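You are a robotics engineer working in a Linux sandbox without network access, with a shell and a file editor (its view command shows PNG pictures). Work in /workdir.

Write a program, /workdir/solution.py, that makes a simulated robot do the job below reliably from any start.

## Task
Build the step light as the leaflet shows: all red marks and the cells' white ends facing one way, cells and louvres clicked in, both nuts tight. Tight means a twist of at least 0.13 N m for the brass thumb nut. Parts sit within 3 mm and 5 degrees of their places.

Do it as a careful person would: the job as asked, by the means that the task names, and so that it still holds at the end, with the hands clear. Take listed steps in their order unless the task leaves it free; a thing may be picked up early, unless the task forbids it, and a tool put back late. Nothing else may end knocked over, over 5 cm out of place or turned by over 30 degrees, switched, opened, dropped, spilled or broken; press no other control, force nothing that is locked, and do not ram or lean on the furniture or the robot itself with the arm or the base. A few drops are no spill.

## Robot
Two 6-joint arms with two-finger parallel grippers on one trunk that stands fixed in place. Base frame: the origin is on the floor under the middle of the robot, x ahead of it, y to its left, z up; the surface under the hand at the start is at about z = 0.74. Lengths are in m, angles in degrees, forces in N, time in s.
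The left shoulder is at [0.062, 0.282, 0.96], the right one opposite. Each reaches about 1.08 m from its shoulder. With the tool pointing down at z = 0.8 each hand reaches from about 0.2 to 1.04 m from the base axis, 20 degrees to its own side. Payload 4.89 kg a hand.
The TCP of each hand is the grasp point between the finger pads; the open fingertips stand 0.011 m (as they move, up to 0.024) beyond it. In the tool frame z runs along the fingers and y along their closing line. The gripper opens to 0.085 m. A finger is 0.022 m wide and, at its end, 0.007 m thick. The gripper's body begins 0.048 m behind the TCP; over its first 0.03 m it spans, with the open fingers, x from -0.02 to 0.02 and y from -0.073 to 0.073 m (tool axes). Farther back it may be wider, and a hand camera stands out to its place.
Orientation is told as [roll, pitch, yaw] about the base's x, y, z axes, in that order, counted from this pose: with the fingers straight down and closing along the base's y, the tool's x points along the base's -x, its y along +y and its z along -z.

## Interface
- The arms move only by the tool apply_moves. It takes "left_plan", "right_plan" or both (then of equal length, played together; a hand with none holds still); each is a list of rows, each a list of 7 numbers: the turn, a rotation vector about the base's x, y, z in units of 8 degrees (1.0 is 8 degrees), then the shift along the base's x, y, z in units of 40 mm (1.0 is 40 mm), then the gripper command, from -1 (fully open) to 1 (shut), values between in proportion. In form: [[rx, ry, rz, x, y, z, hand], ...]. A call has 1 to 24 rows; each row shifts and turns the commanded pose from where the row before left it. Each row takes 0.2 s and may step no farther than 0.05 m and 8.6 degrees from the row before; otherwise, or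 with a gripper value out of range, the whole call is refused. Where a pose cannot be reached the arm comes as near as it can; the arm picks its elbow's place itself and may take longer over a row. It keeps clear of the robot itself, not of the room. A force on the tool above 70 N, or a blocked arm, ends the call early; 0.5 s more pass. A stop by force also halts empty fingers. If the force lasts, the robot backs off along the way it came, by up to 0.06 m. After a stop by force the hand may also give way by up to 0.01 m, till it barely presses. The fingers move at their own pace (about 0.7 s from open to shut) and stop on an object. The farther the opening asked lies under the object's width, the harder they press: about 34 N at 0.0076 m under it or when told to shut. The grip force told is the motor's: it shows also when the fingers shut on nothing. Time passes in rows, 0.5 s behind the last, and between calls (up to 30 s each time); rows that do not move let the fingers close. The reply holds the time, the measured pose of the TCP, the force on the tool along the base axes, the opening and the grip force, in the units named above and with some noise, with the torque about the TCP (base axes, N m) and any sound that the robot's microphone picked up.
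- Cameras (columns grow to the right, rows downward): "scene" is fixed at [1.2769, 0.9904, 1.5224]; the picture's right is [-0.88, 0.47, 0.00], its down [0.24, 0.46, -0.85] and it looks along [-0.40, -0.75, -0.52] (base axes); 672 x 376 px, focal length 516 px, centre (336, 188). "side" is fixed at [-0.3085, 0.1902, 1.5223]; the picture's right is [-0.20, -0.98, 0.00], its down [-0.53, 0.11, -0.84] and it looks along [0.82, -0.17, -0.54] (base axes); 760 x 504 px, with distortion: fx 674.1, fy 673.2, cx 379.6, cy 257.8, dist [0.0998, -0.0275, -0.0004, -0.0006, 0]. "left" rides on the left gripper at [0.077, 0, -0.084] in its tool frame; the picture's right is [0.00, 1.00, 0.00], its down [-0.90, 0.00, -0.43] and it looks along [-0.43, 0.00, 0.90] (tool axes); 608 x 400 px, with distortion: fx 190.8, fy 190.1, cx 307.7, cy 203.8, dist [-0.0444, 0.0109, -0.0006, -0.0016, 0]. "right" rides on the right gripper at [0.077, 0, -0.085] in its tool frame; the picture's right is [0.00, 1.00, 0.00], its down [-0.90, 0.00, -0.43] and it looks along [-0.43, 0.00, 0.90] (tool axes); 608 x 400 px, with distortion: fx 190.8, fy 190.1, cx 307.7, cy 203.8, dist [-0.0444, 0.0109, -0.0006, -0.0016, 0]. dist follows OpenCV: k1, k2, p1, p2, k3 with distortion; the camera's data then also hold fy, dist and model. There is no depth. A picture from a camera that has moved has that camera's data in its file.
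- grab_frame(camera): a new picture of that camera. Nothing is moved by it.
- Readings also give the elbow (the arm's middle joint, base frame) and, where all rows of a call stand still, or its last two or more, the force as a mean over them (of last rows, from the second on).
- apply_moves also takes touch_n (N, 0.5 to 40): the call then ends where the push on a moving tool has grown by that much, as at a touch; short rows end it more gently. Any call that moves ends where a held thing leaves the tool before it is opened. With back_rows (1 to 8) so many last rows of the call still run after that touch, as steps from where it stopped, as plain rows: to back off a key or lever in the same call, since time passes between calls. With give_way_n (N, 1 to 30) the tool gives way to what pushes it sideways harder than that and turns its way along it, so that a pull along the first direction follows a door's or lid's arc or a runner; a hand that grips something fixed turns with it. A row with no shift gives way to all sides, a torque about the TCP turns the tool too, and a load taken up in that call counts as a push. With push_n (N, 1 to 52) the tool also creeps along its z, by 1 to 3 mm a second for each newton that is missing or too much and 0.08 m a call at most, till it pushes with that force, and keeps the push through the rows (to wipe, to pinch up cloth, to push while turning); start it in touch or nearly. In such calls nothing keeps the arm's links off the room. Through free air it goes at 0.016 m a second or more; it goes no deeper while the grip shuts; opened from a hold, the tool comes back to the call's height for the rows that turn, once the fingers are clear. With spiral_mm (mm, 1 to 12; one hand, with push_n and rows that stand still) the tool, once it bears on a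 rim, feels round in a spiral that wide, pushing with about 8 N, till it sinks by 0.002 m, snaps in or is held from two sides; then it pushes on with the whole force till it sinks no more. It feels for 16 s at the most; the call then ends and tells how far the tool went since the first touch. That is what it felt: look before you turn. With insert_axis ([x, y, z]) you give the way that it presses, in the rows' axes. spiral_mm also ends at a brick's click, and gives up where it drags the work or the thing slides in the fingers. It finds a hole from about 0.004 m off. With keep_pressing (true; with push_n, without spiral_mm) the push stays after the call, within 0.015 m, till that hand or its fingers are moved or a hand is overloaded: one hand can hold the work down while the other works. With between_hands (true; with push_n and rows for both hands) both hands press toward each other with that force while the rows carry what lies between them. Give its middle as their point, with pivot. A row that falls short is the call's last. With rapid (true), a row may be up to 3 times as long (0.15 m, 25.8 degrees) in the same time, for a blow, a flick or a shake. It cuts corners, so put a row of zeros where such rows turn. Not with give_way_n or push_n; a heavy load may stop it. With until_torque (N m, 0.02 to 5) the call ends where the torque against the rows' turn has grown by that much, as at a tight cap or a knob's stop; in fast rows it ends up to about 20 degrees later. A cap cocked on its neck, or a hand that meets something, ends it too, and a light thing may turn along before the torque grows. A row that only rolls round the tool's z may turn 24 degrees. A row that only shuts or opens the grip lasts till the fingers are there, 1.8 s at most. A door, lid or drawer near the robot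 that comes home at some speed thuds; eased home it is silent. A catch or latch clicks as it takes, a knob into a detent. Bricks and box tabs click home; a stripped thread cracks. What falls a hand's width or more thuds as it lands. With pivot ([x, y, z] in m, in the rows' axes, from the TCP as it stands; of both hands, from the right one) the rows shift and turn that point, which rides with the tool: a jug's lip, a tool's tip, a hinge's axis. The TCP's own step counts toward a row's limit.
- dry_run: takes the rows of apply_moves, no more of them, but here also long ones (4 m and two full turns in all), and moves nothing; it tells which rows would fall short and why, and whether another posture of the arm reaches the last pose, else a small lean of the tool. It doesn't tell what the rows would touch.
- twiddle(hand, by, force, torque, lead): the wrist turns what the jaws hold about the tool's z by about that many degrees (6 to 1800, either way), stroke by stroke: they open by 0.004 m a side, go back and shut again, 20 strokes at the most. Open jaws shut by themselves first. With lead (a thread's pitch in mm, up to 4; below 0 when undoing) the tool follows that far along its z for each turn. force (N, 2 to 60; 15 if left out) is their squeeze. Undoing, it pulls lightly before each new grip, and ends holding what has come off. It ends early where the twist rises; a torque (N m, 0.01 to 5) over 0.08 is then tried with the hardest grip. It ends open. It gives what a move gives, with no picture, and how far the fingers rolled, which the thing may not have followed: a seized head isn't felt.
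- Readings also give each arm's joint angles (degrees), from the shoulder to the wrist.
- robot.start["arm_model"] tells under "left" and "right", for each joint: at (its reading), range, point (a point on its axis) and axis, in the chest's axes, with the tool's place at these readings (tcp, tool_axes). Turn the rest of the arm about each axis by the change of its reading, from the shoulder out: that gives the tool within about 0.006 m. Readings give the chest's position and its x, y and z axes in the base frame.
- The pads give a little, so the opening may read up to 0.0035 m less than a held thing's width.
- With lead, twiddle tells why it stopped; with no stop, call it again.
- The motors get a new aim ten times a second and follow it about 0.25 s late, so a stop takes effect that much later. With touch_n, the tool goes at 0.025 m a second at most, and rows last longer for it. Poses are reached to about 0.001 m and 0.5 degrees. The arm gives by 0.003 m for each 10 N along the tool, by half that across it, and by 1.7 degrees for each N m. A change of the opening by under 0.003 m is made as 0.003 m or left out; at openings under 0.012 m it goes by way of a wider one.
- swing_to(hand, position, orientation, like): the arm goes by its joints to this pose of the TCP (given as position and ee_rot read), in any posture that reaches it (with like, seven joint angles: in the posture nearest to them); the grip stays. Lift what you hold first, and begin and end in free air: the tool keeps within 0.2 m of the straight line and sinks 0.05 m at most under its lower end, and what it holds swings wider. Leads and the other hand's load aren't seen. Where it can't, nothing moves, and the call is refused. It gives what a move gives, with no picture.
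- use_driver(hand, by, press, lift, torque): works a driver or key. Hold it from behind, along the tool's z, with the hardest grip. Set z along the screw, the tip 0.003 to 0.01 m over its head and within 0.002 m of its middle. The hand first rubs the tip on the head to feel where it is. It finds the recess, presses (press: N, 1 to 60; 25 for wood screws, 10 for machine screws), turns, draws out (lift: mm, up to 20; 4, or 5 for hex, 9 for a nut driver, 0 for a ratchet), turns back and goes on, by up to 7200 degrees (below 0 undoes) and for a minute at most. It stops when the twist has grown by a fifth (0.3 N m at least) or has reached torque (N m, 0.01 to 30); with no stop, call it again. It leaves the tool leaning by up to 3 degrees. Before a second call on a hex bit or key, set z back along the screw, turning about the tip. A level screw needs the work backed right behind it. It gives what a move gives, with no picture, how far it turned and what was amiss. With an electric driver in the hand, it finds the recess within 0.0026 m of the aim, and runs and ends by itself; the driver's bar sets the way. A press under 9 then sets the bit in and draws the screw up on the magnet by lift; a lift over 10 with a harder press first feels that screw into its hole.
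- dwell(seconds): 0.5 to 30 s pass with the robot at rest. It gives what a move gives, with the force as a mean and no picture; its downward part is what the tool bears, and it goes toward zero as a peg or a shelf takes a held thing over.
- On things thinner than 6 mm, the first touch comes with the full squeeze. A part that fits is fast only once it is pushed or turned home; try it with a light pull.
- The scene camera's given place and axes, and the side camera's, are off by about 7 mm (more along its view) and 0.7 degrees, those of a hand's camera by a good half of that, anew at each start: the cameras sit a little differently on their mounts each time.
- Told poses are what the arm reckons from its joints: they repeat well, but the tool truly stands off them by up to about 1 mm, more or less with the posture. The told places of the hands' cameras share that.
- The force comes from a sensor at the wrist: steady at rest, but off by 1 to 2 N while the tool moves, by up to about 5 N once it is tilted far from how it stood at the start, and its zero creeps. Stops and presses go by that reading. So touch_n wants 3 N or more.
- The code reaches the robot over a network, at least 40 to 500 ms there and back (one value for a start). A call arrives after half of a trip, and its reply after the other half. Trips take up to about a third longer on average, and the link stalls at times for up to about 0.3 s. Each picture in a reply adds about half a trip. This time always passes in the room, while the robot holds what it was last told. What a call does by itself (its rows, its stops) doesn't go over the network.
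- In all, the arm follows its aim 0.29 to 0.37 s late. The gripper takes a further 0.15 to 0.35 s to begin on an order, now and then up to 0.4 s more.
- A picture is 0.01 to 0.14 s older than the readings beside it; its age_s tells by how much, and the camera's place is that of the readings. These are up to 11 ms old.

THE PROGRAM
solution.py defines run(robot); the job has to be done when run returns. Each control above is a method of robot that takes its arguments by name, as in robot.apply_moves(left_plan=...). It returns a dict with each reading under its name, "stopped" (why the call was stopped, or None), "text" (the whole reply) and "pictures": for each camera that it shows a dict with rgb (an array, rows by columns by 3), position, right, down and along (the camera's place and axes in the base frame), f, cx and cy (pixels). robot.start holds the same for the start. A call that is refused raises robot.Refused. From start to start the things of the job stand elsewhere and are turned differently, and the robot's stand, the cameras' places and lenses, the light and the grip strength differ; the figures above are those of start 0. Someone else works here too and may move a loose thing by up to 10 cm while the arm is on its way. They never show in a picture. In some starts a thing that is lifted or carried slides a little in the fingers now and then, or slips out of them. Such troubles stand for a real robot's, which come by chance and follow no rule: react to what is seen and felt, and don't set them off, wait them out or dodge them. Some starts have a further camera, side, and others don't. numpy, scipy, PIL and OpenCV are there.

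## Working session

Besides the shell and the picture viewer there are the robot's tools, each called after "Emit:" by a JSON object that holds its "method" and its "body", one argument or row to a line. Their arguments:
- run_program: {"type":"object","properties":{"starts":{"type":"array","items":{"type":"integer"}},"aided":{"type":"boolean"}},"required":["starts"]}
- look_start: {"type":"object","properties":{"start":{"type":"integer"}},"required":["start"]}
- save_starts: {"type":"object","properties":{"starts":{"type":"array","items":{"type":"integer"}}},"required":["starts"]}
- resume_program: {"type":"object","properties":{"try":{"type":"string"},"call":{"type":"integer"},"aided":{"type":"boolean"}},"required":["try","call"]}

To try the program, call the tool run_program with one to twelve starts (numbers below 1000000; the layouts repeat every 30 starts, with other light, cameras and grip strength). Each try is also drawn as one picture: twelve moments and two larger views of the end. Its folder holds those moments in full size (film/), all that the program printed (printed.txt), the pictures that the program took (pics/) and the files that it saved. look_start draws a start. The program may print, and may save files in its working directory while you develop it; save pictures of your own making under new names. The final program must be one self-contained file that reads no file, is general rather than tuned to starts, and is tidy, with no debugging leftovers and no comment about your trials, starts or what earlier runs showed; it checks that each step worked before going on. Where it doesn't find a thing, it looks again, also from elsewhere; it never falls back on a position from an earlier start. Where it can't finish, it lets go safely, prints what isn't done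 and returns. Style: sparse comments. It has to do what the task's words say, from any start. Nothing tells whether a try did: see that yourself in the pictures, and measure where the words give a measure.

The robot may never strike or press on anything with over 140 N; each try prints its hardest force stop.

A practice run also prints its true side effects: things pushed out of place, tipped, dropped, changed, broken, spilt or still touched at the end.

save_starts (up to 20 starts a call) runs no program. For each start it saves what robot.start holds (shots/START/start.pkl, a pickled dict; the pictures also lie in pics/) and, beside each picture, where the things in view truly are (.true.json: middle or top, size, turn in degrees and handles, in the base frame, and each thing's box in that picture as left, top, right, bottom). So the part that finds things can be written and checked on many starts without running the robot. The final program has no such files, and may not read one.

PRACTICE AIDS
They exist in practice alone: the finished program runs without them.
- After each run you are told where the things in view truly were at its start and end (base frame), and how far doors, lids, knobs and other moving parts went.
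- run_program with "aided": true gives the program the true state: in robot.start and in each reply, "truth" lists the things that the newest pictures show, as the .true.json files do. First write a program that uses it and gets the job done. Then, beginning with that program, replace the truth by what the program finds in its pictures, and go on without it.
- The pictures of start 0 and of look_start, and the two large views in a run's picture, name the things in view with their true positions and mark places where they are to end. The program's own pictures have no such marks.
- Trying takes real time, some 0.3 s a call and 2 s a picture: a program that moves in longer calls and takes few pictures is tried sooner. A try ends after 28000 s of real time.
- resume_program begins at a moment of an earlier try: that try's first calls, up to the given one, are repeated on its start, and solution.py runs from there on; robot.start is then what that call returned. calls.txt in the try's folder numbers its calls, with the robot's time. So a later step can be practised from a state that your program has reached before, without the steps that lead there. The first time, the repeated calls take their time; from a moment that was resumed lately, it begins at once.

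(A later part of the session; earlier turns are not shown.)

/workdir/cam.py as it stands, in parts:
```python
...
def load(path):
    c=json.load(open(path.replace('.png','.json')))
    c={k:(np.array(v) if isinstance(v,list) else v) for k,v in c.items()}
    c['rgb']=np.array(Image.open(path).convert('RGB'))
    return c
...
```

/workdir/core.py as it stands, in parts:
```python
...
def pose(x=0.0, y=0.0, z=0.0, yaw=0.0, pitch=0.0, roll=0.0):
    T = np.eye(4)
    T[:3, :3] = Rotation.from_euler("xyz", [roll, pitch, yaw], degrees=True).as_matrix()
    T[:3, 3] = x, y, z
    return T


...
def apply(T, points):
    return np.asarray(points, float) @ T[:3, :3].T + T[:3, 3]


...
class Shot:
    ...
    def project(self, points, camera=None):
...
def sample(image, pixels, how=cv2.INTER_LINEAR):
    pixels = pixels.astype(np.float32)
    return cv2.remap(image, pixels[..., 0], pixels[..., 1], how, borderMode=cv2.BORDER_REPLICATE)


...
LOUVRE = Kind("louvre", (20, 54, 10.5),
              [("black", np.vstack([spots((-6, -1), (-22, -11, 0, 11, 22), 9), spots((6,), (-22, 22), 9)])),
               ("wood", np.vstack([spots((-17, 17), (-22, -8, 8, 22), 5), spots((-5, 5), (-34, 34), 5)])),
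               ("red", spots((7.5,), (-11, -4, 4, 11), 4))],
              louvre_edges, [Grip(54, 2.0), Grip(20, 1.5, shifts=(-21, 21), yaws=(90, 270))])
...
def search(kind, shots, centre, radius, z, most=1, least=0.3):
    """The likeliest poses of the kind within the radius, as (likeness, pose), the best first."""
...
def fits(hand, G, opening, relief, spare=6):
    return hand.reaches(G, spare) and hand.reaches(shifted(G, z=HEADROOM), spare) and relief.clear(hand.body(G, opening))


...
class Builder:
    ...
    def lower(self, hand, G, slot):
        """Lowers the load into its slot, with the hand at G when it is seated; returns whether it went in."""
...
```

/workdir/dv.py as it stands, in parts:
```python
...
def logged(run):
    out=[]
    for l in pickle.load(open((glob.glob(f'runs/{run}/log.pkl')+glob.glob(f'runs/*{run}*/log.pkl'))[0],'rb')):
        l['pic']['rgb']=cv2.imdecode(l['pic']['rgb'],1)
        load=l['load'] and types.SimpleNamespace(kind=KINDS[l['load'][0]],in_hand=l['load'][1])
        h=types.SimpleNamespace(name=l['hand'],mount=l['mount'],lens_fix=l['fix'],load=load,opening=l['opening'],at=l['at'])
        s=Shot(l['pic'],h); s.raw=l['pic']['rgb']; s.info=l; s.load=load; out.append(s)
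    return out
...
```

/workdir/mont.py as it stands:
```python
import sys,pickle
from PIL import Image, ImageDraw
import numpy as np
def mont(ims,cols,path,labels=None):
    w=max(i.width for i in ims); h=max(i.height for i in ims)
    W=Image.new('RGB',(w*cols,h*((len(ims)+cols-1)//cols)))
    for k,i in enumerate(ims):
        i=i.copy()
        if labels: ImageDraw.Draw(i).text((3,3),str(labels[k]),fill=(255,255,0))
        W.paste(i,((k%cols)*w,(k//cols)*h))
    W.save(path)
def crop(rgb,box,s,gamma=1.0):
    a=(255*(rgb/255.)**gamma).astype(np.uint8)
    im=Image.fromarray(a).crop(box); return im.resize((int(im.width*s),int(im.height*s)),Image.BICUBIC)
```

```bash
cd /workdir; grep -n "FILL" runs/016_start51/trace.txt | head -30; awk '/FILL cover/{c++} c==1' runs/016_start51/trace.txt | cut -c1-260 | head -70
```

```text
64:[39] FILL cell@-57
98:[61] FILL cell@0
133:[84] FILL cell@57
165:[104] FILL board@0
198:[125] FILL reflector@0
231:[146] FILL lens@0
264:[167] FILL cover@0
368:[233] FILL cover@0
457:[291] FILL cover@0
539:[342] FILL cover@0
627:[399] FILL cover@0
707:[448] FILL cover@0
793:[503] FILL cover@0
[167] FILL cover@0
[167] RELAY cover[1012.14  142.93  740.   -142.26    0.      0.  ] 
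[167] PICK cover[1012.14  142.93  740.   -142.26    0.      0.  ] left cost 48.1 hold [ 35.44  -0.    36.14 180.     0.    35.  ]
[168]     apply l 22  t=353.4 [925.8 167.9 869.8] [0.2, -0.2, 81.2] F [0.11, -0.14, 0.32] M [-0.01, 0.04, -0.01] w 74.0 0.0 
[169]     frame left # 47
[169]   fit 47 cover [47] [1012.9   144.25  740.   -142.42   -0.      0.  ] d [ 1.35 -0.64 -0.    0.   -0.    0.73] sup 0.98 n 193 err [0.09 0.04 0.04]
[170]     apply l 16  t=358.2 [984.6 121.9 830.6] [-0.5, -35.0, 38.1] F [0.67, -1.73, 0.04] M [0.22, 0.01, 0.11] w 74.0 0.1 
[171]     apply l 8 {'touch_n': 6} t=360.9 [984.6 122.9 800. ] [0.4, -35.0, 37.1] F [0.9, -1.9, 0.1] M [0.26, 0.12, 0.17] w 74.0 0.1 
[172]     frame left # 48
[172]   fit 48 cover [48] [1012.86  144.45  740.   -142.36   -0.01    0.01] d [-0.09 -0.17  0.    0.   -0.01  0.05] sup 0.95 n 202 err [0.04 0.04 0.03]
[172]   fit 49 cover [47, 48] [1012.92  144.36  740.   -142.43   -0.01    0.02] d [ 0.01  0.1   0.   -0.   -0.01 -0.06] sup 0.97 n 395 err [0.04 0.03 0.02]
[173]     apply l 8 {'touch_n': 6} t=364.1 [984.9 122.8 775.4] [-0.5, -34.9, 38.1] F [0.0, -1.9, 0.3] M [0.23, 0.03, 0.13] w 74.0 0.1 
[174]     apply l 2  t=366.3 [984.9 122.8 775.4] [-0.5, -34.9, 38.1] F [0.67, -1.73, 0.25] M [0.36, -0.02, 0.1] w 58.0 24.4 
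[174] SET_DOWN left [ 900.    125.    740.   -127.26    0.      0.  ]
[175]     apply l 11  t=369.6 [879.2  97.3 847.4] [-0.1, -34.6, 53.0] F [-0.16, -1.63, -2.22] M [0.26, 0.04, 0.12] w 58.0 24.0 
[176]     apply l 14 {'touch_n': 5} t=373.4 [879.2  97.2 783.7] [-0.4, -35.1, 53.1] F [-0.4, -1.7, -2.0] M [0.16, -0.02, 0.1] w 58.0 24.6 
[177]     apply l 7 {'touch_n': 5} t=375.8 [878.8  96.5 775.5] [-0.4, -35.2, 53.1] F [-0.4, -0.9, 0.1] M [0.05, 0.0, -0.01] w 58.0 24.2 stopped in row 7 (left hand): 
[178]     apply l 2  t=377.2 [878.8  96.4 775.5] [-0.4, -35.2, 53.1] F [-0.32, -1.07, 0.45] M [0.06, 0.05, 0.09] w 58.0 24.0 
[179]     apply l 2  t=379.0 [879.2  97.1 775.6] [-0.1, -35.2, 52.5] F [0.19, -1.88, 0.3] M [0.24, 0.06, 0.13] w 67.6 0.0 
[180]     apply l 6  t=381.2 [878.5  97.3 832.4] [-0.1, -35.2, 52.5] F [0.27, -1.74, -0.92] M [0.29, -0.04, 0.1] w 67.6 0.0 
[180]   relay -> True
[180] PICK cover[ 900.41  124.61  740.   -127.13    0.      0.  ] left cost 3.8 hold [ 0.    0.   33.32 -0.    0.    0.  ]
[181]     apply l 24  t=387.1 [899.7 123.3 849.2] [0.3, -2.0, -116.2] F [0.8, -0.1, 0.1] M [0.01, 0.1, -0.01] w 73.6 0.1 
[182]     apply l 4  t=388.9 [901.1 124.8 850.1] [0.2, 0.2, -126.9] F [0.31, -0.35, -0.06] M [0.09, 0.01, -0.01] w 73.6 0.1 
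[183]     frame left # 49
[183]   fit 50 cover [49] [ 900.58  125.69  740.   -127.72    0.     -0.  ] d [ 0.56  0.36 -0.    0.    0.   -0.02] sup 0.96 n 202 err [0.07 0.04 0.04]
[184]     apply l 3  t=391.1 [900.6 124.8 826.5] [-0.3, 0.0, -127.8] F [0.58, -0.05, 0.26] M [-0.01, 0.05, -0.02] w 73.6 0.0 
[185]     apply l 7 {'touch_n': 6} t=393.6 [901.  126.6 797.4] [0.4, -0.2, -127.8] F [0.5, 0.3, 0.5] M [-0.02, 0.08, 0.01] w 73.6 0.0 
[186]     frame left # 50
[186]   fit 51 cover [50] [ 900.68  126.07  740.   -127.73    0.     -0.  ] d [-0.35 -0.16 -0.    0.   -0.   -0.01] sup 0.94 n 159 err [0.04 0.04 0.03]
[186]   fit 52 cover [49, 50] [ 900.68  125.97  740.   -127.71    0.     -0.  ] d [ 0.08  0.07 -0.   -0.    0.    0.02] sup 0.95 n 361 err [0.04 0.03 0.02]
[187]     apply l 8 {'touch_n': 6} t=396.8 [900.6 125.8 772.5] [-0.3, 0.0, -127.8] F [0.2, 0.5, 1.1] M [-0.05, 0.02, 0.0] w 73.6 0.1 
[188]     apply l 2  t=398.6 [900.6 125.8 772.8] [-0.2, 0.0, -127.8] F [0.6, 0.54, 1.28] M [-0.06, 0.14, 0.01] w 58.0 24.7 
[189]     apply l 17  t=403.0 [755.9 316.3 844.2] [-0.2, 0.2, -54.3] F [0.71, -0.68, -1.8] M [0.16, 0.05, -0.01] w 58.0 25.2 
[190]     frame left # 51
[191]     apply l 8  t=406.2 [625.1 224.  845. ] [-0.1, 0.1, -54.3] F [0.72, -0.1, -1.8] M [0.0, 0.18, -0.02] w 58.0 24.7 
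[192]     frame left # 52
[192]   fit 53 cover [51] [755.39 316.26 811.2  -54.31   0.11   0.27] d [ 0.   -0.33 -0.2   0.04  0.1   0.03] sup 0.67 n 80 err [3.   0.11 0.04]
[192]   fit 54 cover [52] [624.67 223.95 812.01 -54.27   0.11   0.14] d [ 0.   -0.33 -0.19  0.04  0.12  0.05] sup 0.81 n 80 err [3.   0.12 0.04]
[192]   fit 55 housing [51, 52] [692.36 271.93 740.01 -53.27   0.01   0.  ] d [-0.36  2.17 -0.    0.   -0.    1.1 ] sup 1.00 n 22 err [0.13 1.04 0.57]
[192] LOWER left [692.71 272.05 791.   -53.32  -0.12  -0.04] cover@0
[193]     apply l 6  t=409.0 [693.2 271.7 844.6] [0.3, -0.5, -53.3] F [0.38, -0.12, -1.78] M [0.04, -0.02, -0.01] w 58.0 24.4 
[194]     apply l 7  t=411.4 [692.6 272.3 845. ] [-0.3, 0.2, -53.4] F [0.36, -0.35, -1.44] M [0.1, 0.03, -0.01] w 58.0 24.6 
[195]     apply l 7  t=413.8 [692.7 272.1 845.1] [0.0, -0.3, -53.4] F [0.32, -0.32, -1.04] M [0.05, 0.01, 0.0] w 58.0 24.4 
[195]  trimmed [ -0.24  -0.02 -54.1   -0.04   0.18   0.08]
[196]     apply l 9 {'touch_n': 8} t=416.6 [692.5 272.3 808. ] [0.0, -0.3, -53.4] F [0.9, -0.2, -1.3] M [0.05, 0.12, 0.02] w 58.0 24.4 
[197]     apply l 13 {'touch_n': 8} t=419.3 [692.6 272.  798.7] [0.0, -0.7, -53.4] F [0.9, 0.0, -0.9] M [0.03, 0.12, 0.02] w 58.0 24.6 stopped in row 9 (left hand): 
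[197]  lower -> False [-0.01 -0.13  7.7   0.04 -0.58 -0.08]
[198]     apply l 2  t=420.8 [692.7 272.  798.7] [0.1, -0.7, -53.4] F [0.36, -0.03, 0.04] M [0.12, 0.07, 0.04] w 58.0 24.5 
[199]     apply l 9  t=423.5 [628.5 224.3 844.6] [0.1, 0.2, -53.3] F [0.17, 0.14, -1.87] M [-0.02, 0.11, -0.01] w 58.0 24.1 
[200]     frame left # 53
[201]     apply l 8  t=426.7 [757.1 320.  845.1] [0.1, -0.1, -53.3] F [0.45, -0.44, -1.51] M [0.13, 0.02, -0.03] w 58.0 24.7 
[202]     frame left # 54
[202]   fit 56 cover [53] [628.11 224.33 811.55 -53.48  -2.12  -1.78] d [ 0.   -0.03 -0.06  0.   -3.03 -0.19] sup 0.80 n 79 err [3.   0.12 0.04]
[202]   fit 57 cover [54] [756.85 319.92 812.02 -53.49  -2.31  -1.95] d [ 0.    0.01 -0.09 -0.   -2.97 -0.2 ] sup 0.67 n 79 err [3.   0.12 0.04]
[202]   fit 58 housing [53, 54] [693.6  272.66 740.01 -52.52   0.01   0.  ] d [ 0.16  1.43 -0.    0.   -0.    0.75] sup 0.91 n 22 err [0.14 1.   0.54]
[202] LOWER left [694.99 271.42 791.03 -52.37   2.24   1.77] cover@0
[203]     apply l 7  t=429.8 [694.6 271.4 845.3] [-0.1, 3.0, -52.1] F [0.81, -0.15, -1.79] M [-0.02, 0.14, 0.0] w 58.0 24.7 
[204]     apply l 7  t=432.1 [694.9 271.5 844.8] [-0.1, 3.0, -52.7] F [0.67, 0.1, -1.54] M [-0.03, 0.11, 0.04] w 58.0 25.5 
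[204]  trimmed [ 0.09  0.03  0.51  0.05 -0.14  0.33]
[205]     apply l 9 {'touch_n': 8} t=434.9 [695.2 271.5 808.1] [-0.1, 3.0, -52.7] F [0.6, -0.1, -1.4] M [0.03, 0.05, 0.0] w 58.0 24.4 
[206]     apply l 13 {'touch_n': 8} t=437.1 [695.3 271.5 804.9] [-0.1, 3.0, -52.7] F [0.2, 0.4, 1.2] M [-0.05, 0.07, 0.01] w 58.0 24.6 stopped in row 7 (left hand): 
[206]  lower -> False [-0.56  0.28 13.86 -0.05  0.14 -0.33]
[207]     apply l 2  t=438.5 [695.2 271.5 804.9] [-0.1, 3.0, -52.7] F [0.51, 0.57, 0.82] M [-0.06, -0.01, 0.01] w 58.0 24.9 
[208]     apply l 9  t=441.3 [758.1 320.2 844.4] [-0.1, 2.7, -52.6] F [-0.03, -0.56, -1.92] M [0.1, -0.08, 0.0] w 58.0 24.8 
[209]     frame left # 55
[210]     apply l 8  t=444.4 [631.9 222.4 845.2] [-0.1, 2.9, -52.1] F [0.3, -0.44, -1.57] M [0.1, 0.09, 0.01] w 58.0 24.1 
[211]     frame left # 56
[211]   fit 59 cover [55] [756.79 321.33 811.37 -52.78  -0.27  -0.24] d [ 0.   -0.02  0.01  0.   -0.12  0.01] sup 0.68 n 79 err [3.   0.12 0.04]
[211]   fit 60 cover [56] [630.47 223.61 812.25 -52.25  -0.07  -0.05] d [ 0.   -0.03  0.08  0.   -0.11  0.  ] sup 0.83 n 79 err [3.   0.12 0.04]
```

```bash
cd /workdir; cat > tmp/v1.py <<'E'
import sys; sys.path.insert(0,'/workdir')
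from dv import *
run=sys.argv[1]; ids=[int(a) for a in sys.argv[2:]]
S=logged(run)
mont([crop(S[i].raw,(0,0,608,400),1.3,0.8) for i in ids],2,'tmp/a.png',ids)
E
python3 tmp/v1.py 016_start51 51 52 44 45 46 53
```

```text
(no output)
```

View /workdir/tmp/a.png

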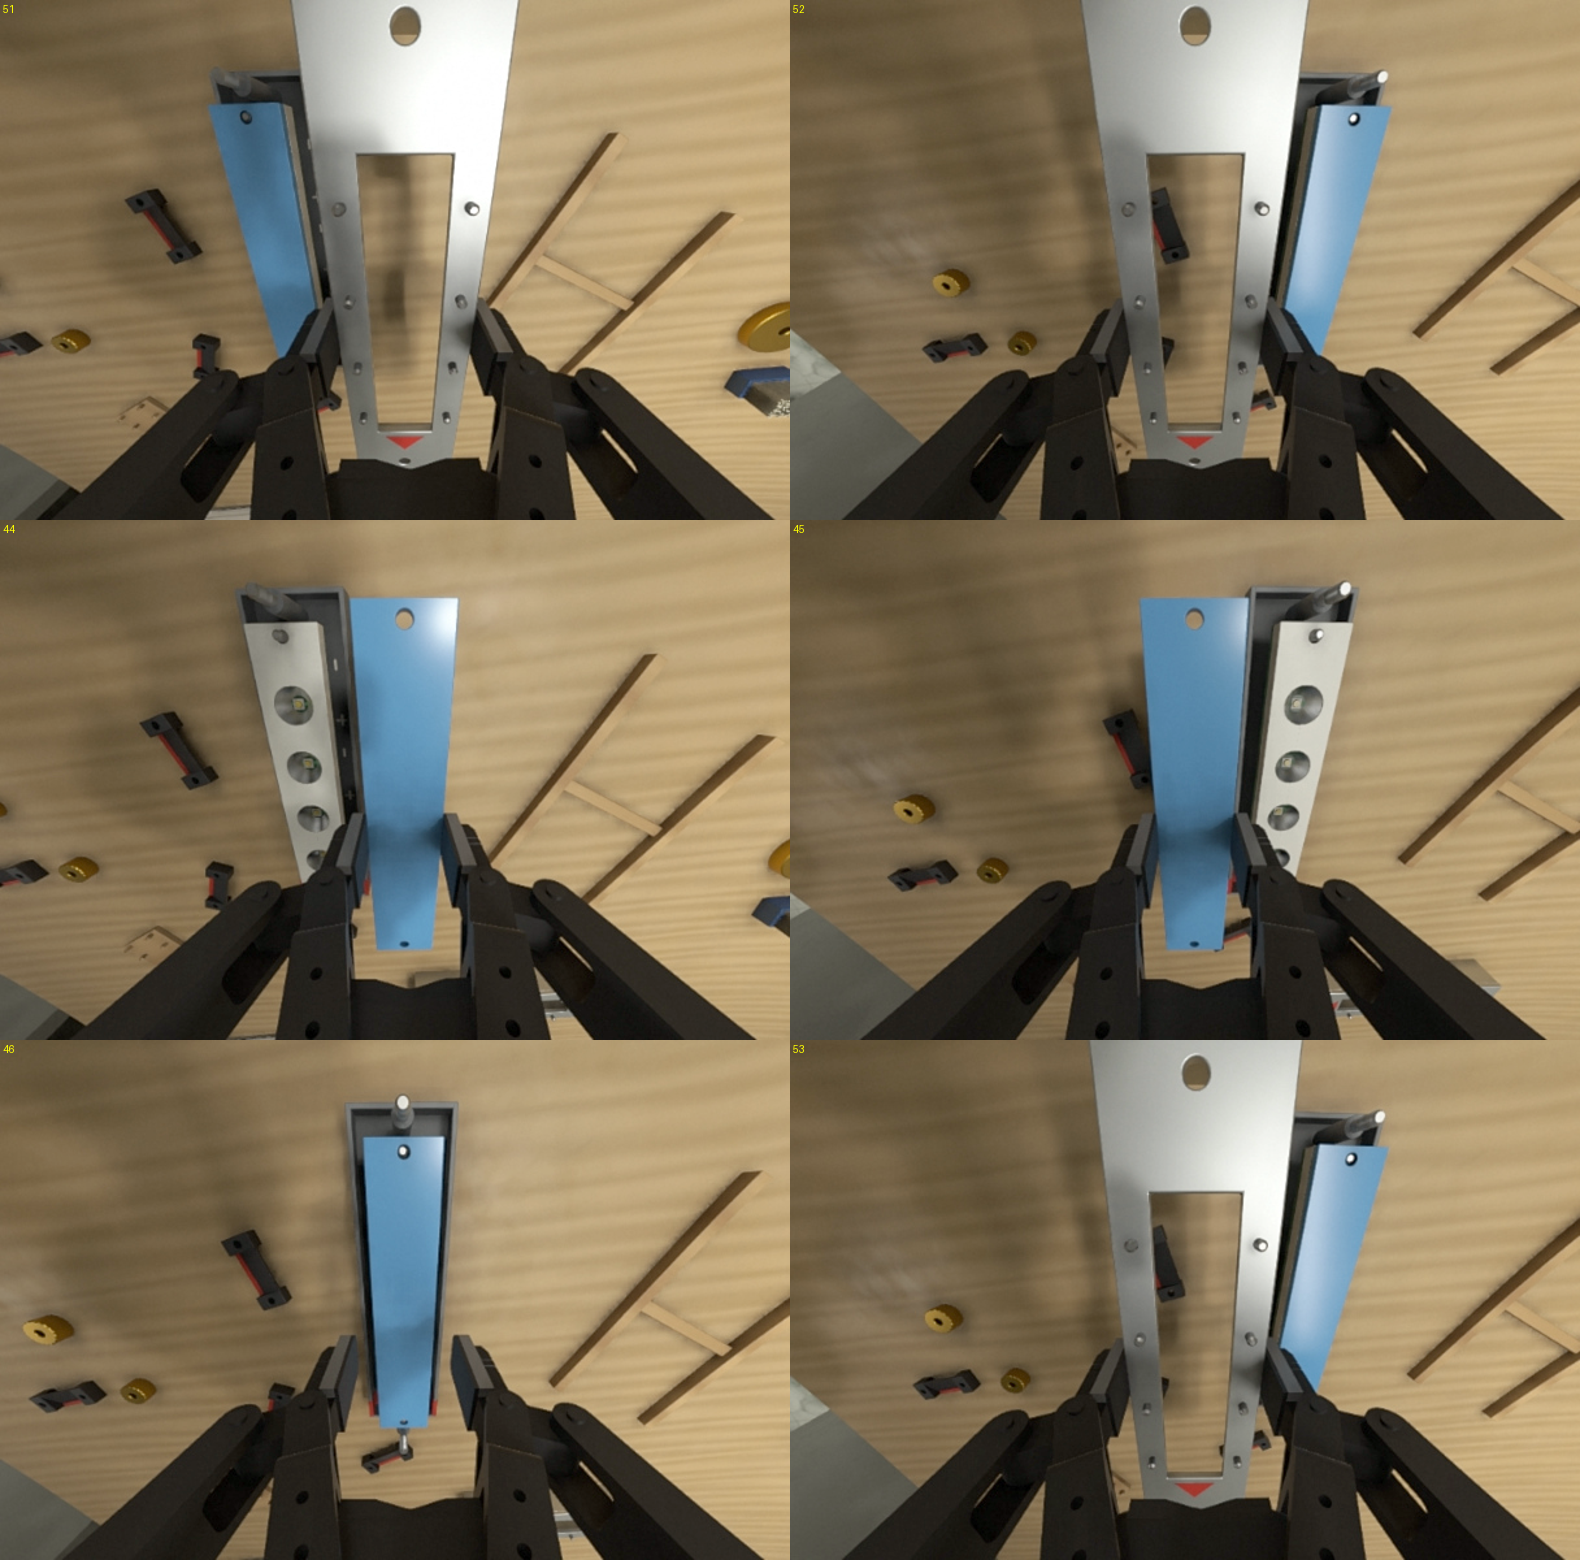

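```bash
cd /workdir; grep -v "apply\|frame" runs/016_start30/trace.txt | cut -c1-220 | sed -n 20,60p; echo; grep -n "left the tool" runs/016*/trace.txt | cut -c1-260
```

```text
[41]   discover -> lens[966.19 234.09 750.    64.25   0.     0.  ]
[41] DISCOVER louvre 4
[41]   discover -> louvre[ 849.64 -129.5   740.    179.84    0.      0.  ] louvre[952.92 -19.41 740.    91.15   0.     0.  ] louvre[462.39 -62.27 740.   106.39   0.     0.  ] louvre[ 714.06 -318.72  740.     95.68    0. 
[41] DISCOVER nut 2
[41]   discover -> nut[603.47   6.92 740.     0.     0.     0.  ] nut[ 531.36 -217.25  740.      0.      0.      0.  ]
[41] FILL cell@-57
[41] PICK cell[ 599.65  -60.06  746.   -138.11    0.      0.  ] right cost 0.5 hold [  0.     0.    26.75 180.     0.     0.  ]
[44]   fit 12 cell [18] [ 598.98  -59.11  746.   -136.56    0.     -0.  ] d [ 1.76 -0.3  -0.    0.    0.    1.28] sup 0.89 n 104 err [0.13 0.08 0.32]
[47]   fit 13 cell [19] [ 598.97  -59.11  746.   -136.61    0.     -0.  ] d [ 0.01 -0.01 -0.    0.    0.   -0.05] sup 0.86 n 104 err [0.11 0.06 0.25]
[47]   fit 14 cell [18, 19] [ 598.96  -59.11  746.   -136.59    0.     -0.  ] d [ 0.   -0.   -0.    0.    0.    0.02] sup 0.87 n 208 err [0.09 0.05 0.2 ]
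[53]   fit 15 cell [20] [649.56  -5.55 812.   141.68  -0.01  -0.  ] d [-0.1  -0.06 -0.    0.   -0.    0.08] sup 0.98 n 47 err [0.11 0.11 0.29]
[53]   fit 16 cell [21] [724.06  87.15 811.9  141.14  -0.01  -0.02] d [-0.17 -0.12 -0.    0.   -0.    0.03] sup 0.94 n 47 err [0.11 0.11 0.29]
[53]   fit 17 housing [20, 21] [642.16  76.96 740.   141.11  -0.     0.  ] d [ 0.17 -0.09  0.   -0.   -0.    0.01] sup 0.75 n 259 err [0.51 0.04 0.04]
[53] LOWER right [686.77  40.82 775.   -38.93  -0.    -0.  ] cell@-57
[55]  trimmed [ -0.11   0.05 -64.3    0.1   -0.    -0.03]
[58]  lower -> True [ 0.25  0.69 -0.3  -0.1   0.    0.03]
[61]  shows green 1.00
[61] FILL cell@0
[61] PICK cell[ 628.61  -90.8   746.   -138.21    0.      0.  ] right cost 0.6 hold [  0.     0.    26.75 180.     0.     0.  ]
[63]   fit 18 cell [23] [ 628.13  -89.83  746.   -136.7    -0.      0.  ] d [ 1.72 -0.22 -0.    0.   -0.    1.35] sup 0.87 n 104 err [0.14 0.07 0.32]
[66]   fit 19 cell [24] [ 627.85  -89.87  746.   -136.59    0.     -0.  ] d [ 0.23 -0.16 -0.    0.    0.    0.11] sup 0.87 n 104 err [0.11 0.06 0.24]
[66]   fit 20 cell [23, 24] [ 627.97  -89.87  746.   -136.72    0.     -0.  ] d [-0.09  0.08 -0.   -0.    0.   -0.13] sup 0.86 n 208 err [0.09 0.05 0.19]
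[72]   fit 21 cell [25] [605.01  30.49 812.1  141.19   0.17  -0.04] d [-0.34 -0.06 -0.    0.   -0.    0.02] sup 0.93 n 47 err [0.11 0.11 0.29]
[72]   fit 22 cell [26] [679.75 123.66 812.1  141.16   0.14  -0.02] d [-0.25 -0.1  -0.    0.   -0.   -0.03] sup 0.92 n 47 err [0.12 0.11 0.29]
[72]   fit 23 housing [25, 26] [641.85  76.75 740.   141.13   0.     0.  ] d [ 0.11  0.35  0.   -0.   -0.    0.03] sup 0.76 n 214 err [0.09 0.05 0.06]
[72] LOWER right [641.81  76.66 775.1  -38.83  -0.13  -0.16] cell@0
[76]  trimmed [  0.29  -0.15 -64.6   -0.    -0.    -0.13]
[79]  lower -> True [-0.06  0.38  1.7   0.1   0.    0.13]
[82]  shows green 0.95
[82] FILL cell@57
[82] PICK cell[ 657.57 -120.91  746.   -138.37    0.      0.  ] right cost 0.7 hold [  0.     0.    26.75 180.     0.     0.  ]
[84]   fit 24 cell [28] [ 656.81 -120.08  746.   -136.75    0.     -0.  ] d [ 1.57  0.94 -0.   -0.    0.    1.56] sup 0.88 n 104 err [0.13 0.07 0.31]
[87]   fit 25 cell [29] [ 656.77 -120.18  746.   -136.86    0.     -0.  ] d [ 0.1   0.05 -0.   -0.    0.   -0.11] sup 0.84 n 104 err [0.12 0.06 0.25]
[87]   fit 26 cell [28, 29] [ 656.78 -120.13  746.   -136.76    0.     -0.  ] d [-0.04 -0.02 -0.    0.    0.    0.1 ] sup 0.86 n 208 err [0.09 0.05 0.2 ]
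[90] TROUBLE in fill the right hand was stopped: stopped in row 5 (right hand): the held thing left the tool; the commanded pose is now the measured one
[91] FILL cell@57
[91] FIND_AGAIN cell[ 656.12 -118.42  740.   -137.6     0.      0.  ]
[93] RELAY cell[ 658.09 -119.58  740.   -138.34    0.      0.  ] 
[93]   relay -> False
[93] SLIDE cell[ 658.09 -119.58  740.   -138.34    0.      0.  ] 
[95]   fit 27 cell [31] [ 658.85 -119.94  740.   -137.33    0.     -0.  ] d [ 0.54 -0.25  0.    0.    0.    1.14] sup 0.92 n 94 err [0.15 0.08 0.33]

runs/016_start30/trace.txt:143:[90]     apply r 18  t=167.4 [ 655.9 -118.6  838.2] [-0.2, -0.5, 42.4] F [0.4, -0.3, -0.2] M [0.06, 0.04, -0.02] w 6.0 0.0 stopped in row 5 (right hand): the held thing left the tool; the commanded pose is now the measured one
runs/016_start30/trace.txt:144:[90] TROUBLE in fill the right hand was stopped: stopped in row 5 (right hand): the held thing left the tool; the commanded pose is now the measured one
runs/016_start36/trace.txt:191:[124]     apply l 22  t=271.6 [723.2  64.6 838.3] [-0.1, 0.2, -63.0] F [-0.2, -0.5, -0.1] M [0.08, -0.05, 0.0] w 5.9 0.0 stopped in row 19 (left hand): the held thing left the tool; the commanded pose is now the measured one
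runs/016_start36/trace.txt:192:[124] TROUBLE in fill the left hand was stopped: stopped in row 19 (left hand): the held thing left the tool; the commanded pose is now the measured one
runs/016_start36/trace.txt:272:[174]     apply l 16  t=364.6 [913.5 252.6 836.1] [0.1, -0.1, 9.8] F [0.3, -0.2, -0.5] M [0.02, 0.05, -0.01] w 26.8 0.1 stopped in row 6 (left hand): the held thing left the tool; the commanded pose is now the measured one
runs/016_start36/trace.txt:273:[174] TROUBLE in fill the left hand was stopped: stopped in row 6 (left hand): the held thing left the tool; the commanded pose is now the measured one
runs/016_start36/trace.txt:322:[205]     apply l 16  t=420.6 [913.  189.8 836.8] [-0.1, -5.2, 3.1] F [0.6, -0.3, -0.4] M [0.07, 0.1, -0.01] w 26.8 0.2 stopped in row 7 (left hand): the held thing left the tool; the commanded pose is now the measured one
runs/016_start36/trace.txt:323:[205] TROUBLE in fill the left hand was stopped: stopped in row 7 (left hand): the held thing left the tool; the commanded pose is now the measured one
```

```bash
cd /workdir; grep -v "apply\|frame" runs/016_start40/trace.txt | cut -c1-220 | tail -42
```

```text
[278]  shows black 0.98
[278] FILL louvre@54
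[278] RELAY louvre[832.91 -63.96 740.    40.31   0.     0.  ] 
[278] PICK louvre[832.91 -63.96 740.    40.31   0.     0.  ] right cost 4.6 hold [ 0.    0.   22.17 -0.    0.    0.  ]
[281]   fit 76 louvre [72] [833.82 -62.77 740.    43.5    0.    -0.  ] d [ 0.05  0.54  0.    0.   -0.   -0.81] sup 1.00 n 92 err [0.09 0.09 0.24]
[284]   fit 77 louvre [73] [834.13 -63.07 740.    43.55   0.     0.  ] d [ 0.01 -0.44  0.    0.   -0.    0.05] sup 1.00 n 92 err [0.07 0.06 0.19]
[284]   fit 78 louvre [72, 73] [834.02 -62.97 740.    43.52   0.    -0.  ] d [-0.01  0.15  0.    0.   -0.   -0.03] sup 0.94 n 184 err [0.06 0.05 0.15]
[286] SET_DOWN right [850.     0.   740.    40.31   0.     0.  ]
[292]   relay -> True
[292] PICK louvre[849.28  -0.26 740.    40.2    0.     0.  ] left cost 8.0 hold [  0.     0.    22.17 180.     0.     0.  ]
[295] TROUBLE in pick the louvre is not where it was
[295] TROUBLE in fill the louvre is not where it was
[295] FILL louvre@54
[295] FIND_AGAIN louvre[849.28  -0.26 740.    40.2    0.     0.  ]
[298] PICK louvre[848.78  -0.39 740.    37.73   0.     0.  ] left cost 8.1 hold [  0.     0.    22.17 180.     0.     0.  ]
[301] TROUBLE in pick the louvre is not where it was
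[301] TROUBLE in fill the louvre is not where it was
[301] FILL louvre@54
[301] FIND_AGAIN louvre[848.78  -0.39 740.    37.73   0.     0.  ]
[304] PICK louvre[848.98  -0.38 740.    41.41   0.     0.  ] left cost 8.0 hold [ -0.    -0.    22.17 180.     0.     0.  ]
[307] TROUBLE in pick the louvre is not where it was
[307] TROUBLE in fill the louvre is not where it was
[307] FILL louvre@54
[307] FIND_AGAIN louvre[848.98  -0.38 740.    41.41   0.     0.  ]
[310] PICK louvre[848.66  -0.64 740.    41.73   0.     0.  ] left cost 8.0 hold [ -0.    -0.    22.17 180.     0.     0.  ]
[313] TROUBLE in pick the louvre is not where it was
[313] TROUBLE in fill the louvre is not where it was
[313] FILL louvre@54
[313] FIND_AGAIN louvre[848.66  -0.64 740.    41.73   0.     0.  ]
[316] PICK louvre[849.13  -0.53 740.    41.77   0.     0.  ] left cost 8.0 hold [  0.    -0.    22.17 180.     0.     0.  ]
[319] TROUBLE in pick the louvre is not where it was
[319] TROUBLE in fill the louvre is not where it was
[319] FILL louvre@54
[319] FIND_AGAIN louvre[849.13  -0.53 740.    41.77   0.     0.  ]
[322] PICK louvre[848.84  -0.54 740.    42.47   0.     0.  ] left cost 7.9 hold [  0.     0.    22.17 180.     0.     0.  ]
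[325] TROUBLE in pick the louvre is not where it was
[325] TROUBLE in fill the louvre is not where it was
[325] FILL louvre@54
[325] FIND_AGAIN louvre[848.84  -0.54 740.    42.47   0.     0.  ]
[328] PICK louvre[848.62  -0.66 740.    42.56   0.     0.  ] left cost 7.9 hold [  0.     0.    22.17 180.     0.     0.  ]
[331] TROUBLE in pick the louvre is not where it was
[331] TROUBLE in fill the louvre is not where it was
```

```bash
cd /workdir; grep -n "^\[29[2-8]\]" runs/016_start40/trace.txt | cut -c1-200; python3 tmp/v1.py 016_start40 74 75; cp tmp/a.png tmp/b.png; python3 tmp/v1.py 016_start30 30 31
```

```text
451:[292]     apply r 7  t=547.4 [849.1  -0.5 829.8] [0.2, -0.3, 40.2] F [-0.17, -0.31, -0.26] M [0.06, -0.03, -0.03] w 63.6 0.0 
452:[292]   relay -> True
453:[292] PICK louvre[849.28  -0.26 740.    40.2    0.     0.  ] left cost 8.0 hold [  0.     0.    22.17 180.     0.     0.  ]
454:[293]     apply r 24  t=553.0 [ 340.8 -470.7 1100.6] [-0.3, -0.1, 0.2] F [-0.35, -0.16, -0.23] M [0.0, 0.02, -0.02] w 63.6 0.0 
455:[294]     apply l 24  t=558.6 [848.4  -0.1 839.8] [0.2, 0.0, -139.9] F [-0.42, 0.09, 0.13] M [-0.05, -0.05, 0.0] w 70.3 0.1 
456:[295]     frame left # 74
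457:[295] TROUBLE in pick the louvre is not where it was
458:[295] TROUBLE in fill the louvre is not where it was
459:[295] FILL louvre@54
460:[295] FIND_AGAIN louvre[849.28  -0.26 740.    40.2    0.     0.  ]
461:[296]     apply l 24  t=564.5 [ 340.6  469.9 1100.1] [-0.1, 0.0, 0.1] F [-0.76, 0.18, -0.02] M [0.01, -0.01, 0.01] w 70.3 0.0 
462:[297]     apply r 23  t=569.9 [840.3  -4.7 940.6] [0.0, -0.1, 19.3] F [0.05, -0.25, 0.08] M [0.03, 0.03, -0.02] w 85.2 0.0 
463:[298]     frame right # 75
464:[298] PICK louvre[848.78  -0.39 740.    37.73   0.     0.  ] left cost 8.1 hold [  0.     0.    22.17 180.     0.     0.  ]
```

View /workdir/tmp/b.png

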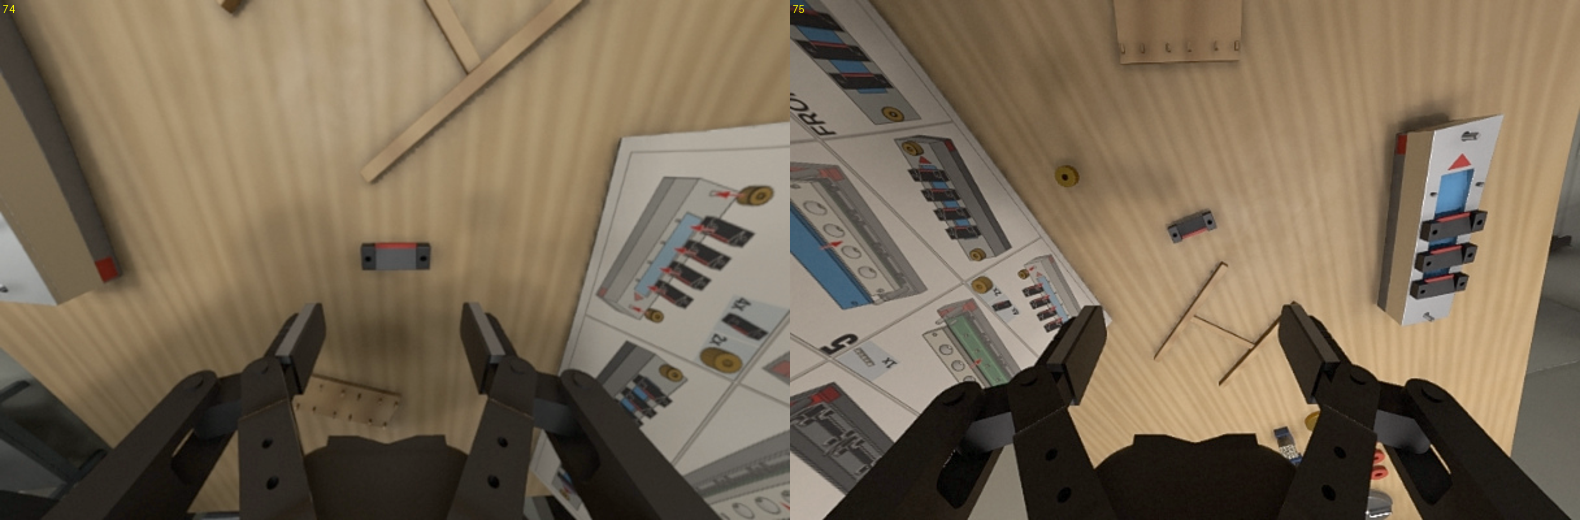

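View /workdir/tmp/a.png

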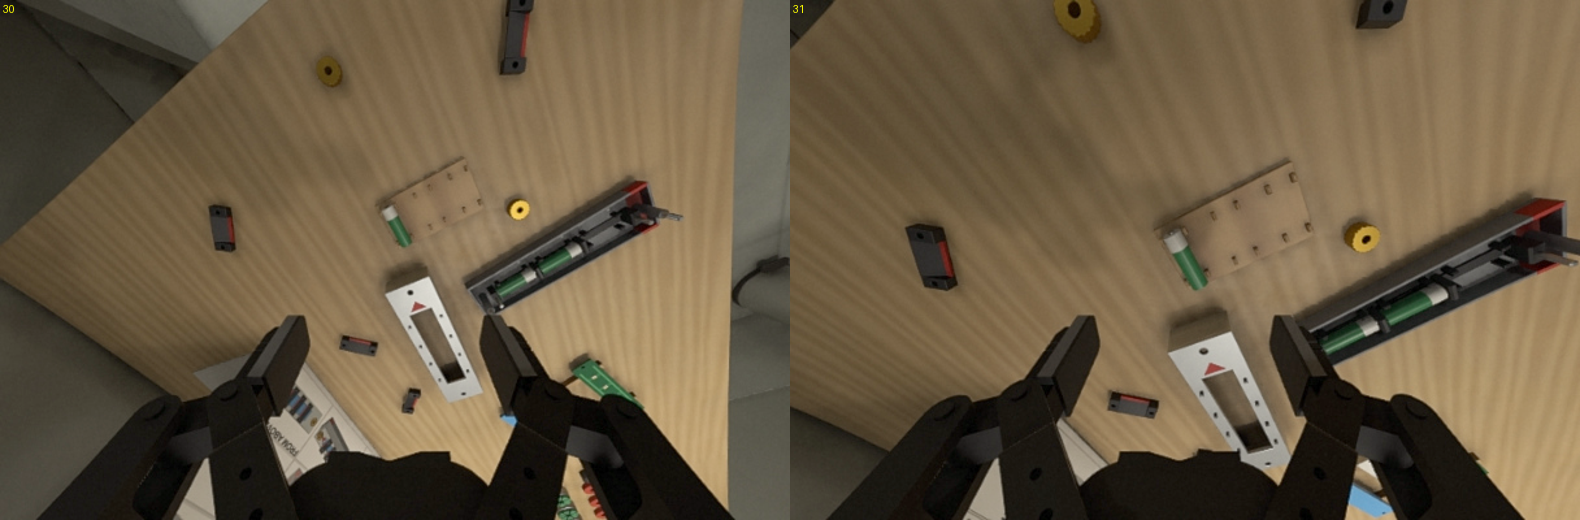

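```bash
cd /workdir; cat > stats.py <<'E'
import sys,glob,re,collections
# per-run summary of lowerings and troubles
for d in sorted(glob.glob(f'runs/{sys.argv[1]}_start*'),key=lambda s:int(s.split('start')[1])):
    try: L=open(d+'/trace.txt').read().split('\n')
    except OSError: print(d,'no trace'); continue
    out=[];cur=None;t=0
    for l in L:
        m=re.search(r' t=([\d.]+)',l)
        if m: t=m.group(1)
        m=re.search(r'LOWER .* (\w+)@(-?\d+)',l)
        if m: cur=m.group(1)[:3]
        m=re.search(r'lower -> (\w+) \[(.*)\]',l)
        if m: out.append(cur+('' if m.group(1)=='True' else '!%.0f'%float(m.group(2).split()[2])))
        m=re.search(r'^\[(\d+)\] TROUBLE in (?:fill|make_workable) (.*)',l)
        if m: out.append('<%s:%s>'%(m.group(1),'SLIP' if 'left the tool' in l else m.group(2).replace('the ','')[:44]))
        if 'Traceback' in l: out.append('CRASH')
        if re.search(r'\] (RELAY|SLIDE|RESCUE)',l): out.append(re.search(r'\] (\w+)',l).group(1).lower())
    o=[]
    for x in out:
        if o and o[-1][0]==x: o[-1][1]+=1
        else: o.append([x,1])
    s=' '.join(x if n==1 else f'{x}x{n}' for x,n in o)
    print(d[5:],f't={t}',open(d+'/printed.txt').read().strip().split('\n')[-1][:50],'|',s[:int(sys.argv[2]) if len(sys.argv)>2 else 420])
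E
python3 stats.py 016; grep -h "trimmed" runs/016*/trace.txt | sed 's/.*\[//;s/\]//' | awk '{x+=$1*$1;y+=$2*$2;w+=$6*$6;n++; if($1*$1+$2*$2>0.16)b++} END{print n,sqrt(x/n),sqrt(y/n),sqrt(w/n),b}'; grep -h "fit.* housing" runs/016_start{36,58}/trace.txt | cut -c1-170 | awk 'NR%2==0' | head -24
```

```text
016_start30 t=185.7 Not done: cell, board, reflector, lens, cover, lou | celx2 <90:SLIP> relay slide <95:cell cannot be brought within reach> relay slide <97:cell cannot be brought within reach> relay slide <99:cell cannot be brought within reach> relay slide <101:cell cannot be brought within reach> relay slide <103:cell cannot be brought within reach> relay slide <105:cell cannot be brought within reach>
016_start36 t=1136.5 The step light is built. | relay celx2 relay <124:SLIP> cel boa <174:SLIP> ref <205:SLIP> len cov loux3 relay lou nutx2
016_start40 t=699.5 Not done: louvre, nut, nut | celx3 boa slide ref slide len cov loux3 relay <295:louvre is not where it was> <301:louvre is not where it was> <307:louvre is not where it was> <313:louvre is not where it was> <319:louvre is not where it was> <325:louvre is not where it was> <331:louvre is not where it was>
016_start51 t=1176.0 Not done: cover, louvre, louvre, louvre, louvre, n | celx3 boa ref len relay cov!8 cov!14x2 cov!8 <226:cover does not go in> cov!8 cov!7 cov!14x2 <284:cover does not go in> cov!8 cov!13 cov!14 cov!7 <335:cover does not go in> cov!7 cov!13 cov!14 cov!7 <392:cover does not go in> cov!7x2 cov!14 cov!7 <441:cover does not go in> cov!8 cov!7 cov!14 cov!7 <496:cover does not go in> cov!7 cov!14x2 cov!7 <551:cover does not go in>
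016_start54 t=1144.5 Not done: cover, louvre, louvre, louvre, louvre, n | celx3 boa ref slide len cov!14 cov!15x2 cov!17 <231:cover does not go in> cov!17 cov!14 cov!15 cov!14 <284:cover does not go in> cov!14x4 <339:cover does not go in> cov!14x2 cov!15x2 <399:cover does not go in> cov!17 cov!15 cov!14 cov!17 <456:cover does not go in> cov!15 cov!14x2 cov!15 <514:cover does not go in> cov!14x3 cov!15 <573:cover does not go in>
016_start58 t=1378.2 The step light is built. | celx3 boa slide ref slide len!3x2 len!5 len!3 <222:lens does not go in> len!5 len relay slide cov!7 cov!14 cov!7 cov lou!5 loux2 relay lou relay lou nut relay nut
115 0.244485 0.297658 0.159447 29
[48]   fit 13 housing [19] [855.48   9.23 740.   -22.75  -0.    -0.  ] d [ 0.13  0.3  -0.   -0.    0.    0.01] sup 0.99 n 128 err [0.07 0.05 0.04]
[67]   fit 20 housing [22, 23] [750.25 175.23 740.   -52.53   0.     0.  ] d [0.06 0.27 0.   0.   0.   0.17] sup 0.70 n 265 err [0.07 0.06 0.05]
[138]   fit 38 housing [37, 38] [748.96 175.41 740.   -52.53   0.     0.  ] d [ 0.   -0.77  0.    0.    0.   -0.02] sup 0.65 n 252 err [3.   0.04 0.04]
[188]   fit 53 housing [50, 51] [748.53 176.07 740.   -52.49   0.     0.  ] d [-0.14 -0.16 -0.    0.   -0.    0.  ] sup 0.92 n 149 err [0.08 0.07 0.06]
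[239]   fit 68 housing [63, 64] [748.32 175.53 740.   -52.79   0.     0.  ] d [ 0.26 -0.47  0.   -0.    0.   -0.21] sup 0.98 n 45 err [0.11 0.51 0.27]
[74]   fit 22 housing [24, 25] [788.55 215.31 740.   -92.51   0.     0.  ] d [-0.14  0.25  0.    0.   -0.   -0.07] sup 0.71 n 192 err [0.1  0.06 0.07]
[119]   fit 34 housing [34, 35] [788.7  214.64 740.   -92.51   0.     0.  ] d [ 0.48  0.14 -0.   -0.   -0.    0.01] sup 0.92 n 137 err [0.08 0.06 0.06]
[183]   fit 50 housing [48, 49] [790.07 214.58 740.   -91.41  -0.     0.  ] d [ 0.    1.54 -0.   -0.   -0.    1.07] sup 0.62 n 19 err [3.   0.2  0.11]
[204]   fit 56 housing [52, 53] [787.12 214.66 740.   -93.18  -0.     0.  ] d [ 0.   -0.32 -0.    0.   -0.   -0.33] sup 0.62 n 15 err [3.   2.35 1.38]
[242]   fit 65 housing [58, 59] [790.25 214.47 740.   -91.61  -0.     0.  ] d [0.   3.11 0.   0.   0.   1.66] sup 0.73 n 59 err [3.   0.13 0.11]
[285]   fit 76 housing [67, 68] [787.28 215.4  740.   -93.52  -0.     0.  ] d [-0.84  0.    0.    0.   -0.   -1.18] sup 0.86 n 14 err [0.16 3.   0.73]
[303]   fit 82 housing [71, 72] [787.28 215.42 740.   -93.18  -0.     0.  ] d [-0.   -0.   -0.   -0.    0.    0.24] sup 0.79 n 16 err [0.14 3.   0.69]
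```

```bash
cd /workdir; cat > tmp/c1.py <<'E'
import sys; sys.path.insert(0,'/workdir')
from dv import *
import collections
sup=collections.defaultdict(list)
for run in ('30','36','40','51','54','58'):
    S=logged('016_start'+run); F=pickle.load(open(f'runs/016_start{run}/fits.pkl','rb'))
    tones=[]
    for f in F:
        if f['spread'][2]==0.01 and len(f['shots'])==1: sup[f['kind']].append(round(f['support'],2))
        if f['kind']=='louvre' and f['sweep'] and f['sweep'][0]==3 and f['spread'][2]==0.01:
            s=S[f['shots'][0]]
            P=s.project(apply(f['pose'],LOUVRE.looks[0][1]))
            t=sample(s.tone,P[None])[0]; tones.append(np.median(t,0))
    if run=='40':
        s=S[74]; P=s.project(apply(pose(849,-0.4,740,40.2),LOUVRE.looks[0][1])); print(sample(s.tone,P[None])[0].T)
    print(run,*tones)
for k,v in sup.items(): print(k,len(v),np.percentile(v,[0,10,50,100]))
E
python3 tmp/c1.py
```

```text
30
36 [-0.15  0.34 -1.17] [-0.14  0.28 -0.75] [-0.16  0.32 -0.88] [-0.17  0.29 -1.02] [-0.17  0.34 -0.99]
[[-0.21 -0.2  -0.18 -0.19 -0.22 -0.2  -0.19 -0.2  -0.18 -0.25 -0.19 -0.18]
 [ 0.31  0.34  0.34  0.35  0.3   0.32  0.35  0.34  0.35  0.3   0.34  0.34]
 [-0.85 -0.27 -0.24 -0.22 -0.88 -2.15 -0.31 -0.28 -0.25 -2.33 -0.84 -0.84]]
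40 [-0.19  0.32 -1.03] [-0.18  0.27 -0.9 ] [-0.19  0.31 -0.84] [-0.17  0.28 -0.88]
51
54
58 [-0.19  0.31 -1.19] [-0.18  0.28 -0.81] [-0.15  0.3  -0.8 ] [-0.17  0.33 -1.03] [-0.15  0.29 -0.91] [-0.17  0.28 -0.83]
cell 46 [0.66 0.73 0.84 0.96]
housing 2 [0.99 0.99 0.99 1.  ]
board 10 [0.93 0.97 0.99 1.  ]
reflector 16 [0.53 0.59 0.72 0.91]
lens 20 [0.68 0.93 0.99 1.  ]
cover 38 [0.77 0.81 0.94 0.99]
louvre 30 [0.93 0.97 1.   1.  ]
nut 10 [0.89 0.94 0.97 1.  ]
```

```bash
cd /workdir; grep -n "FILL nut" -A22 runs/016_start36/trace.txt | grep "frame\|LOWER" | head; grep -n "FILL nut" -A26 runs/016_start58/trace.txt | grep "frame\|LOWER" | head -5; grep "TIGHTEN" -A12 runs/016_start36/trace.txt | cut -c1-330 | head -14
```

```text
561-[361]     frame left # 88
565-[364]     frame left # 89
571-[368]     frame left # 90
573-[370]     frame left # 91
577-[370] LOWER left [687.41 256.24 813.92 -52.64   0.08   0.07] nut@-101
599-[385]     frame left # 93
603-[388]     frame left # 94
609-[392]     frame left # 95
611-[394]     frame left # 96
615-[394] LOWER left [809.19  95.97 813.9  -52.76  -0.24  -0.17] nut@101
710-[463]     frame left # 102
714-[466]     frame left # 103
720-[470]     frame left # 104
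722-[472]     frame left # 105
726-[472] LOWER left [793.47 316.69 813.95  87.41  -0.02   0.  ] nut@-101
[374] TIGHTEN left [687.41 256.24 813.92 -52.64   0.08   0.07]
[375]     twidd l 0 {'hand': 'left', 'by': 720, 'force': 15, 'torque': 0.18, 'lead': 1.0} t=794.6 [687.1 256.5 819.5] [0.1, 0.7, -52.2] F [0.24, 0.5, -0.37] M [-0.13, 0.07, -0.01] w 32.4 0.1 fingers rolled: 720.0 | strokes: 6
[376]     apply l 3  t=796.1 [688.1 256.3 817.3] [-0.2, 0.4, -52.7] F [0.1, 0.02, -0.23] M [0.01, 0.01, -0.01] w 32.4 0.1 
[377]     twidd l 0 {'hand': 'left', 'by': 720, 'force': 15, 'torque': 0.18, 'lead': 1.0} t=848.6 [687.2 256.5 815.8] [0.2, 0.8, -52.6] F [0.42, 0.38, -0.43] M [-0.03, 0.07, -0.01] w 32.4 0.0 fingers rolled: 720.0 | strokes: 6
[378]     apply l 3  t=850.1 [688.2 256.7 815.8] [-0.3, 0.1, -52.6] F [0.03, 0.29, -0.14] M [-0.04, -0.01, -0.01] w 32.4 0.0 
[379]     twidd l 0 {'hand': 'left', 'by': 720, 'force': 15, 'torque': 0.18, 'lead': 1.0} t=902.9 [687.1 257.2 814.3] [-0.5, 0.4, -52.6] F [0.57, 0.3, -0.16] M [0.0, 0.06, -0.02] w 32.4 0.0 fingers rolled: 720.0 | strokes: 6
[380]     apply l 3  t=904.4 [688.  255.8 814.3] [-0.1, 0.1, -52.6] F [0.67, 0.46, -0.53] M [-0.08, 0.07, -0.02] w 32.4 0.0 
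[381]     twidd l 0 {'hand': 'left', 'by': 720, 'force': 15, 'torque': 0.18, 'lead': 1.0} t=917.4 [687.5 255.5 814.3] [-0.2, 0.1, -67.3] F [0.6, 0.46, -0.03] M [-0.1, 0.08, -0.01] w 32.4 0.1 fingers rolled: 8.0 | strokes: 2 | stopped: the twist at the wrist rose to the torque asked for
[382]     apply l 5  t=919.3 [687.3 255.8 835.7] [-0.2, 0.1, -67.3] F [0.4, 0.09, -0.62] M [0.02, 0.06, -0.03] w 32.4 0.0 
[382]   tighten -> True
[383]     frame left # 92
[383]  shows brass 1.00
[383] FILL nut@101
--
```

```bash
cd /workdir; cat > tmp/v2.py <<'E'
import sys; sys.path.insert(0,'/workdir')
from dv import *
S=logged('016_start36'); S2=logged('016_start58')
ims=[crop(s.raw,(130,0,480,330),1.4,0.8) for s in (S[87],S[90],S[91],S2[104],S2[105],S2[106])]
mont(ims,3,'tmp/a.png',[87,90,91,104,105,106])
E
python3 tmp/v2.py
```

```text
(no output)
```

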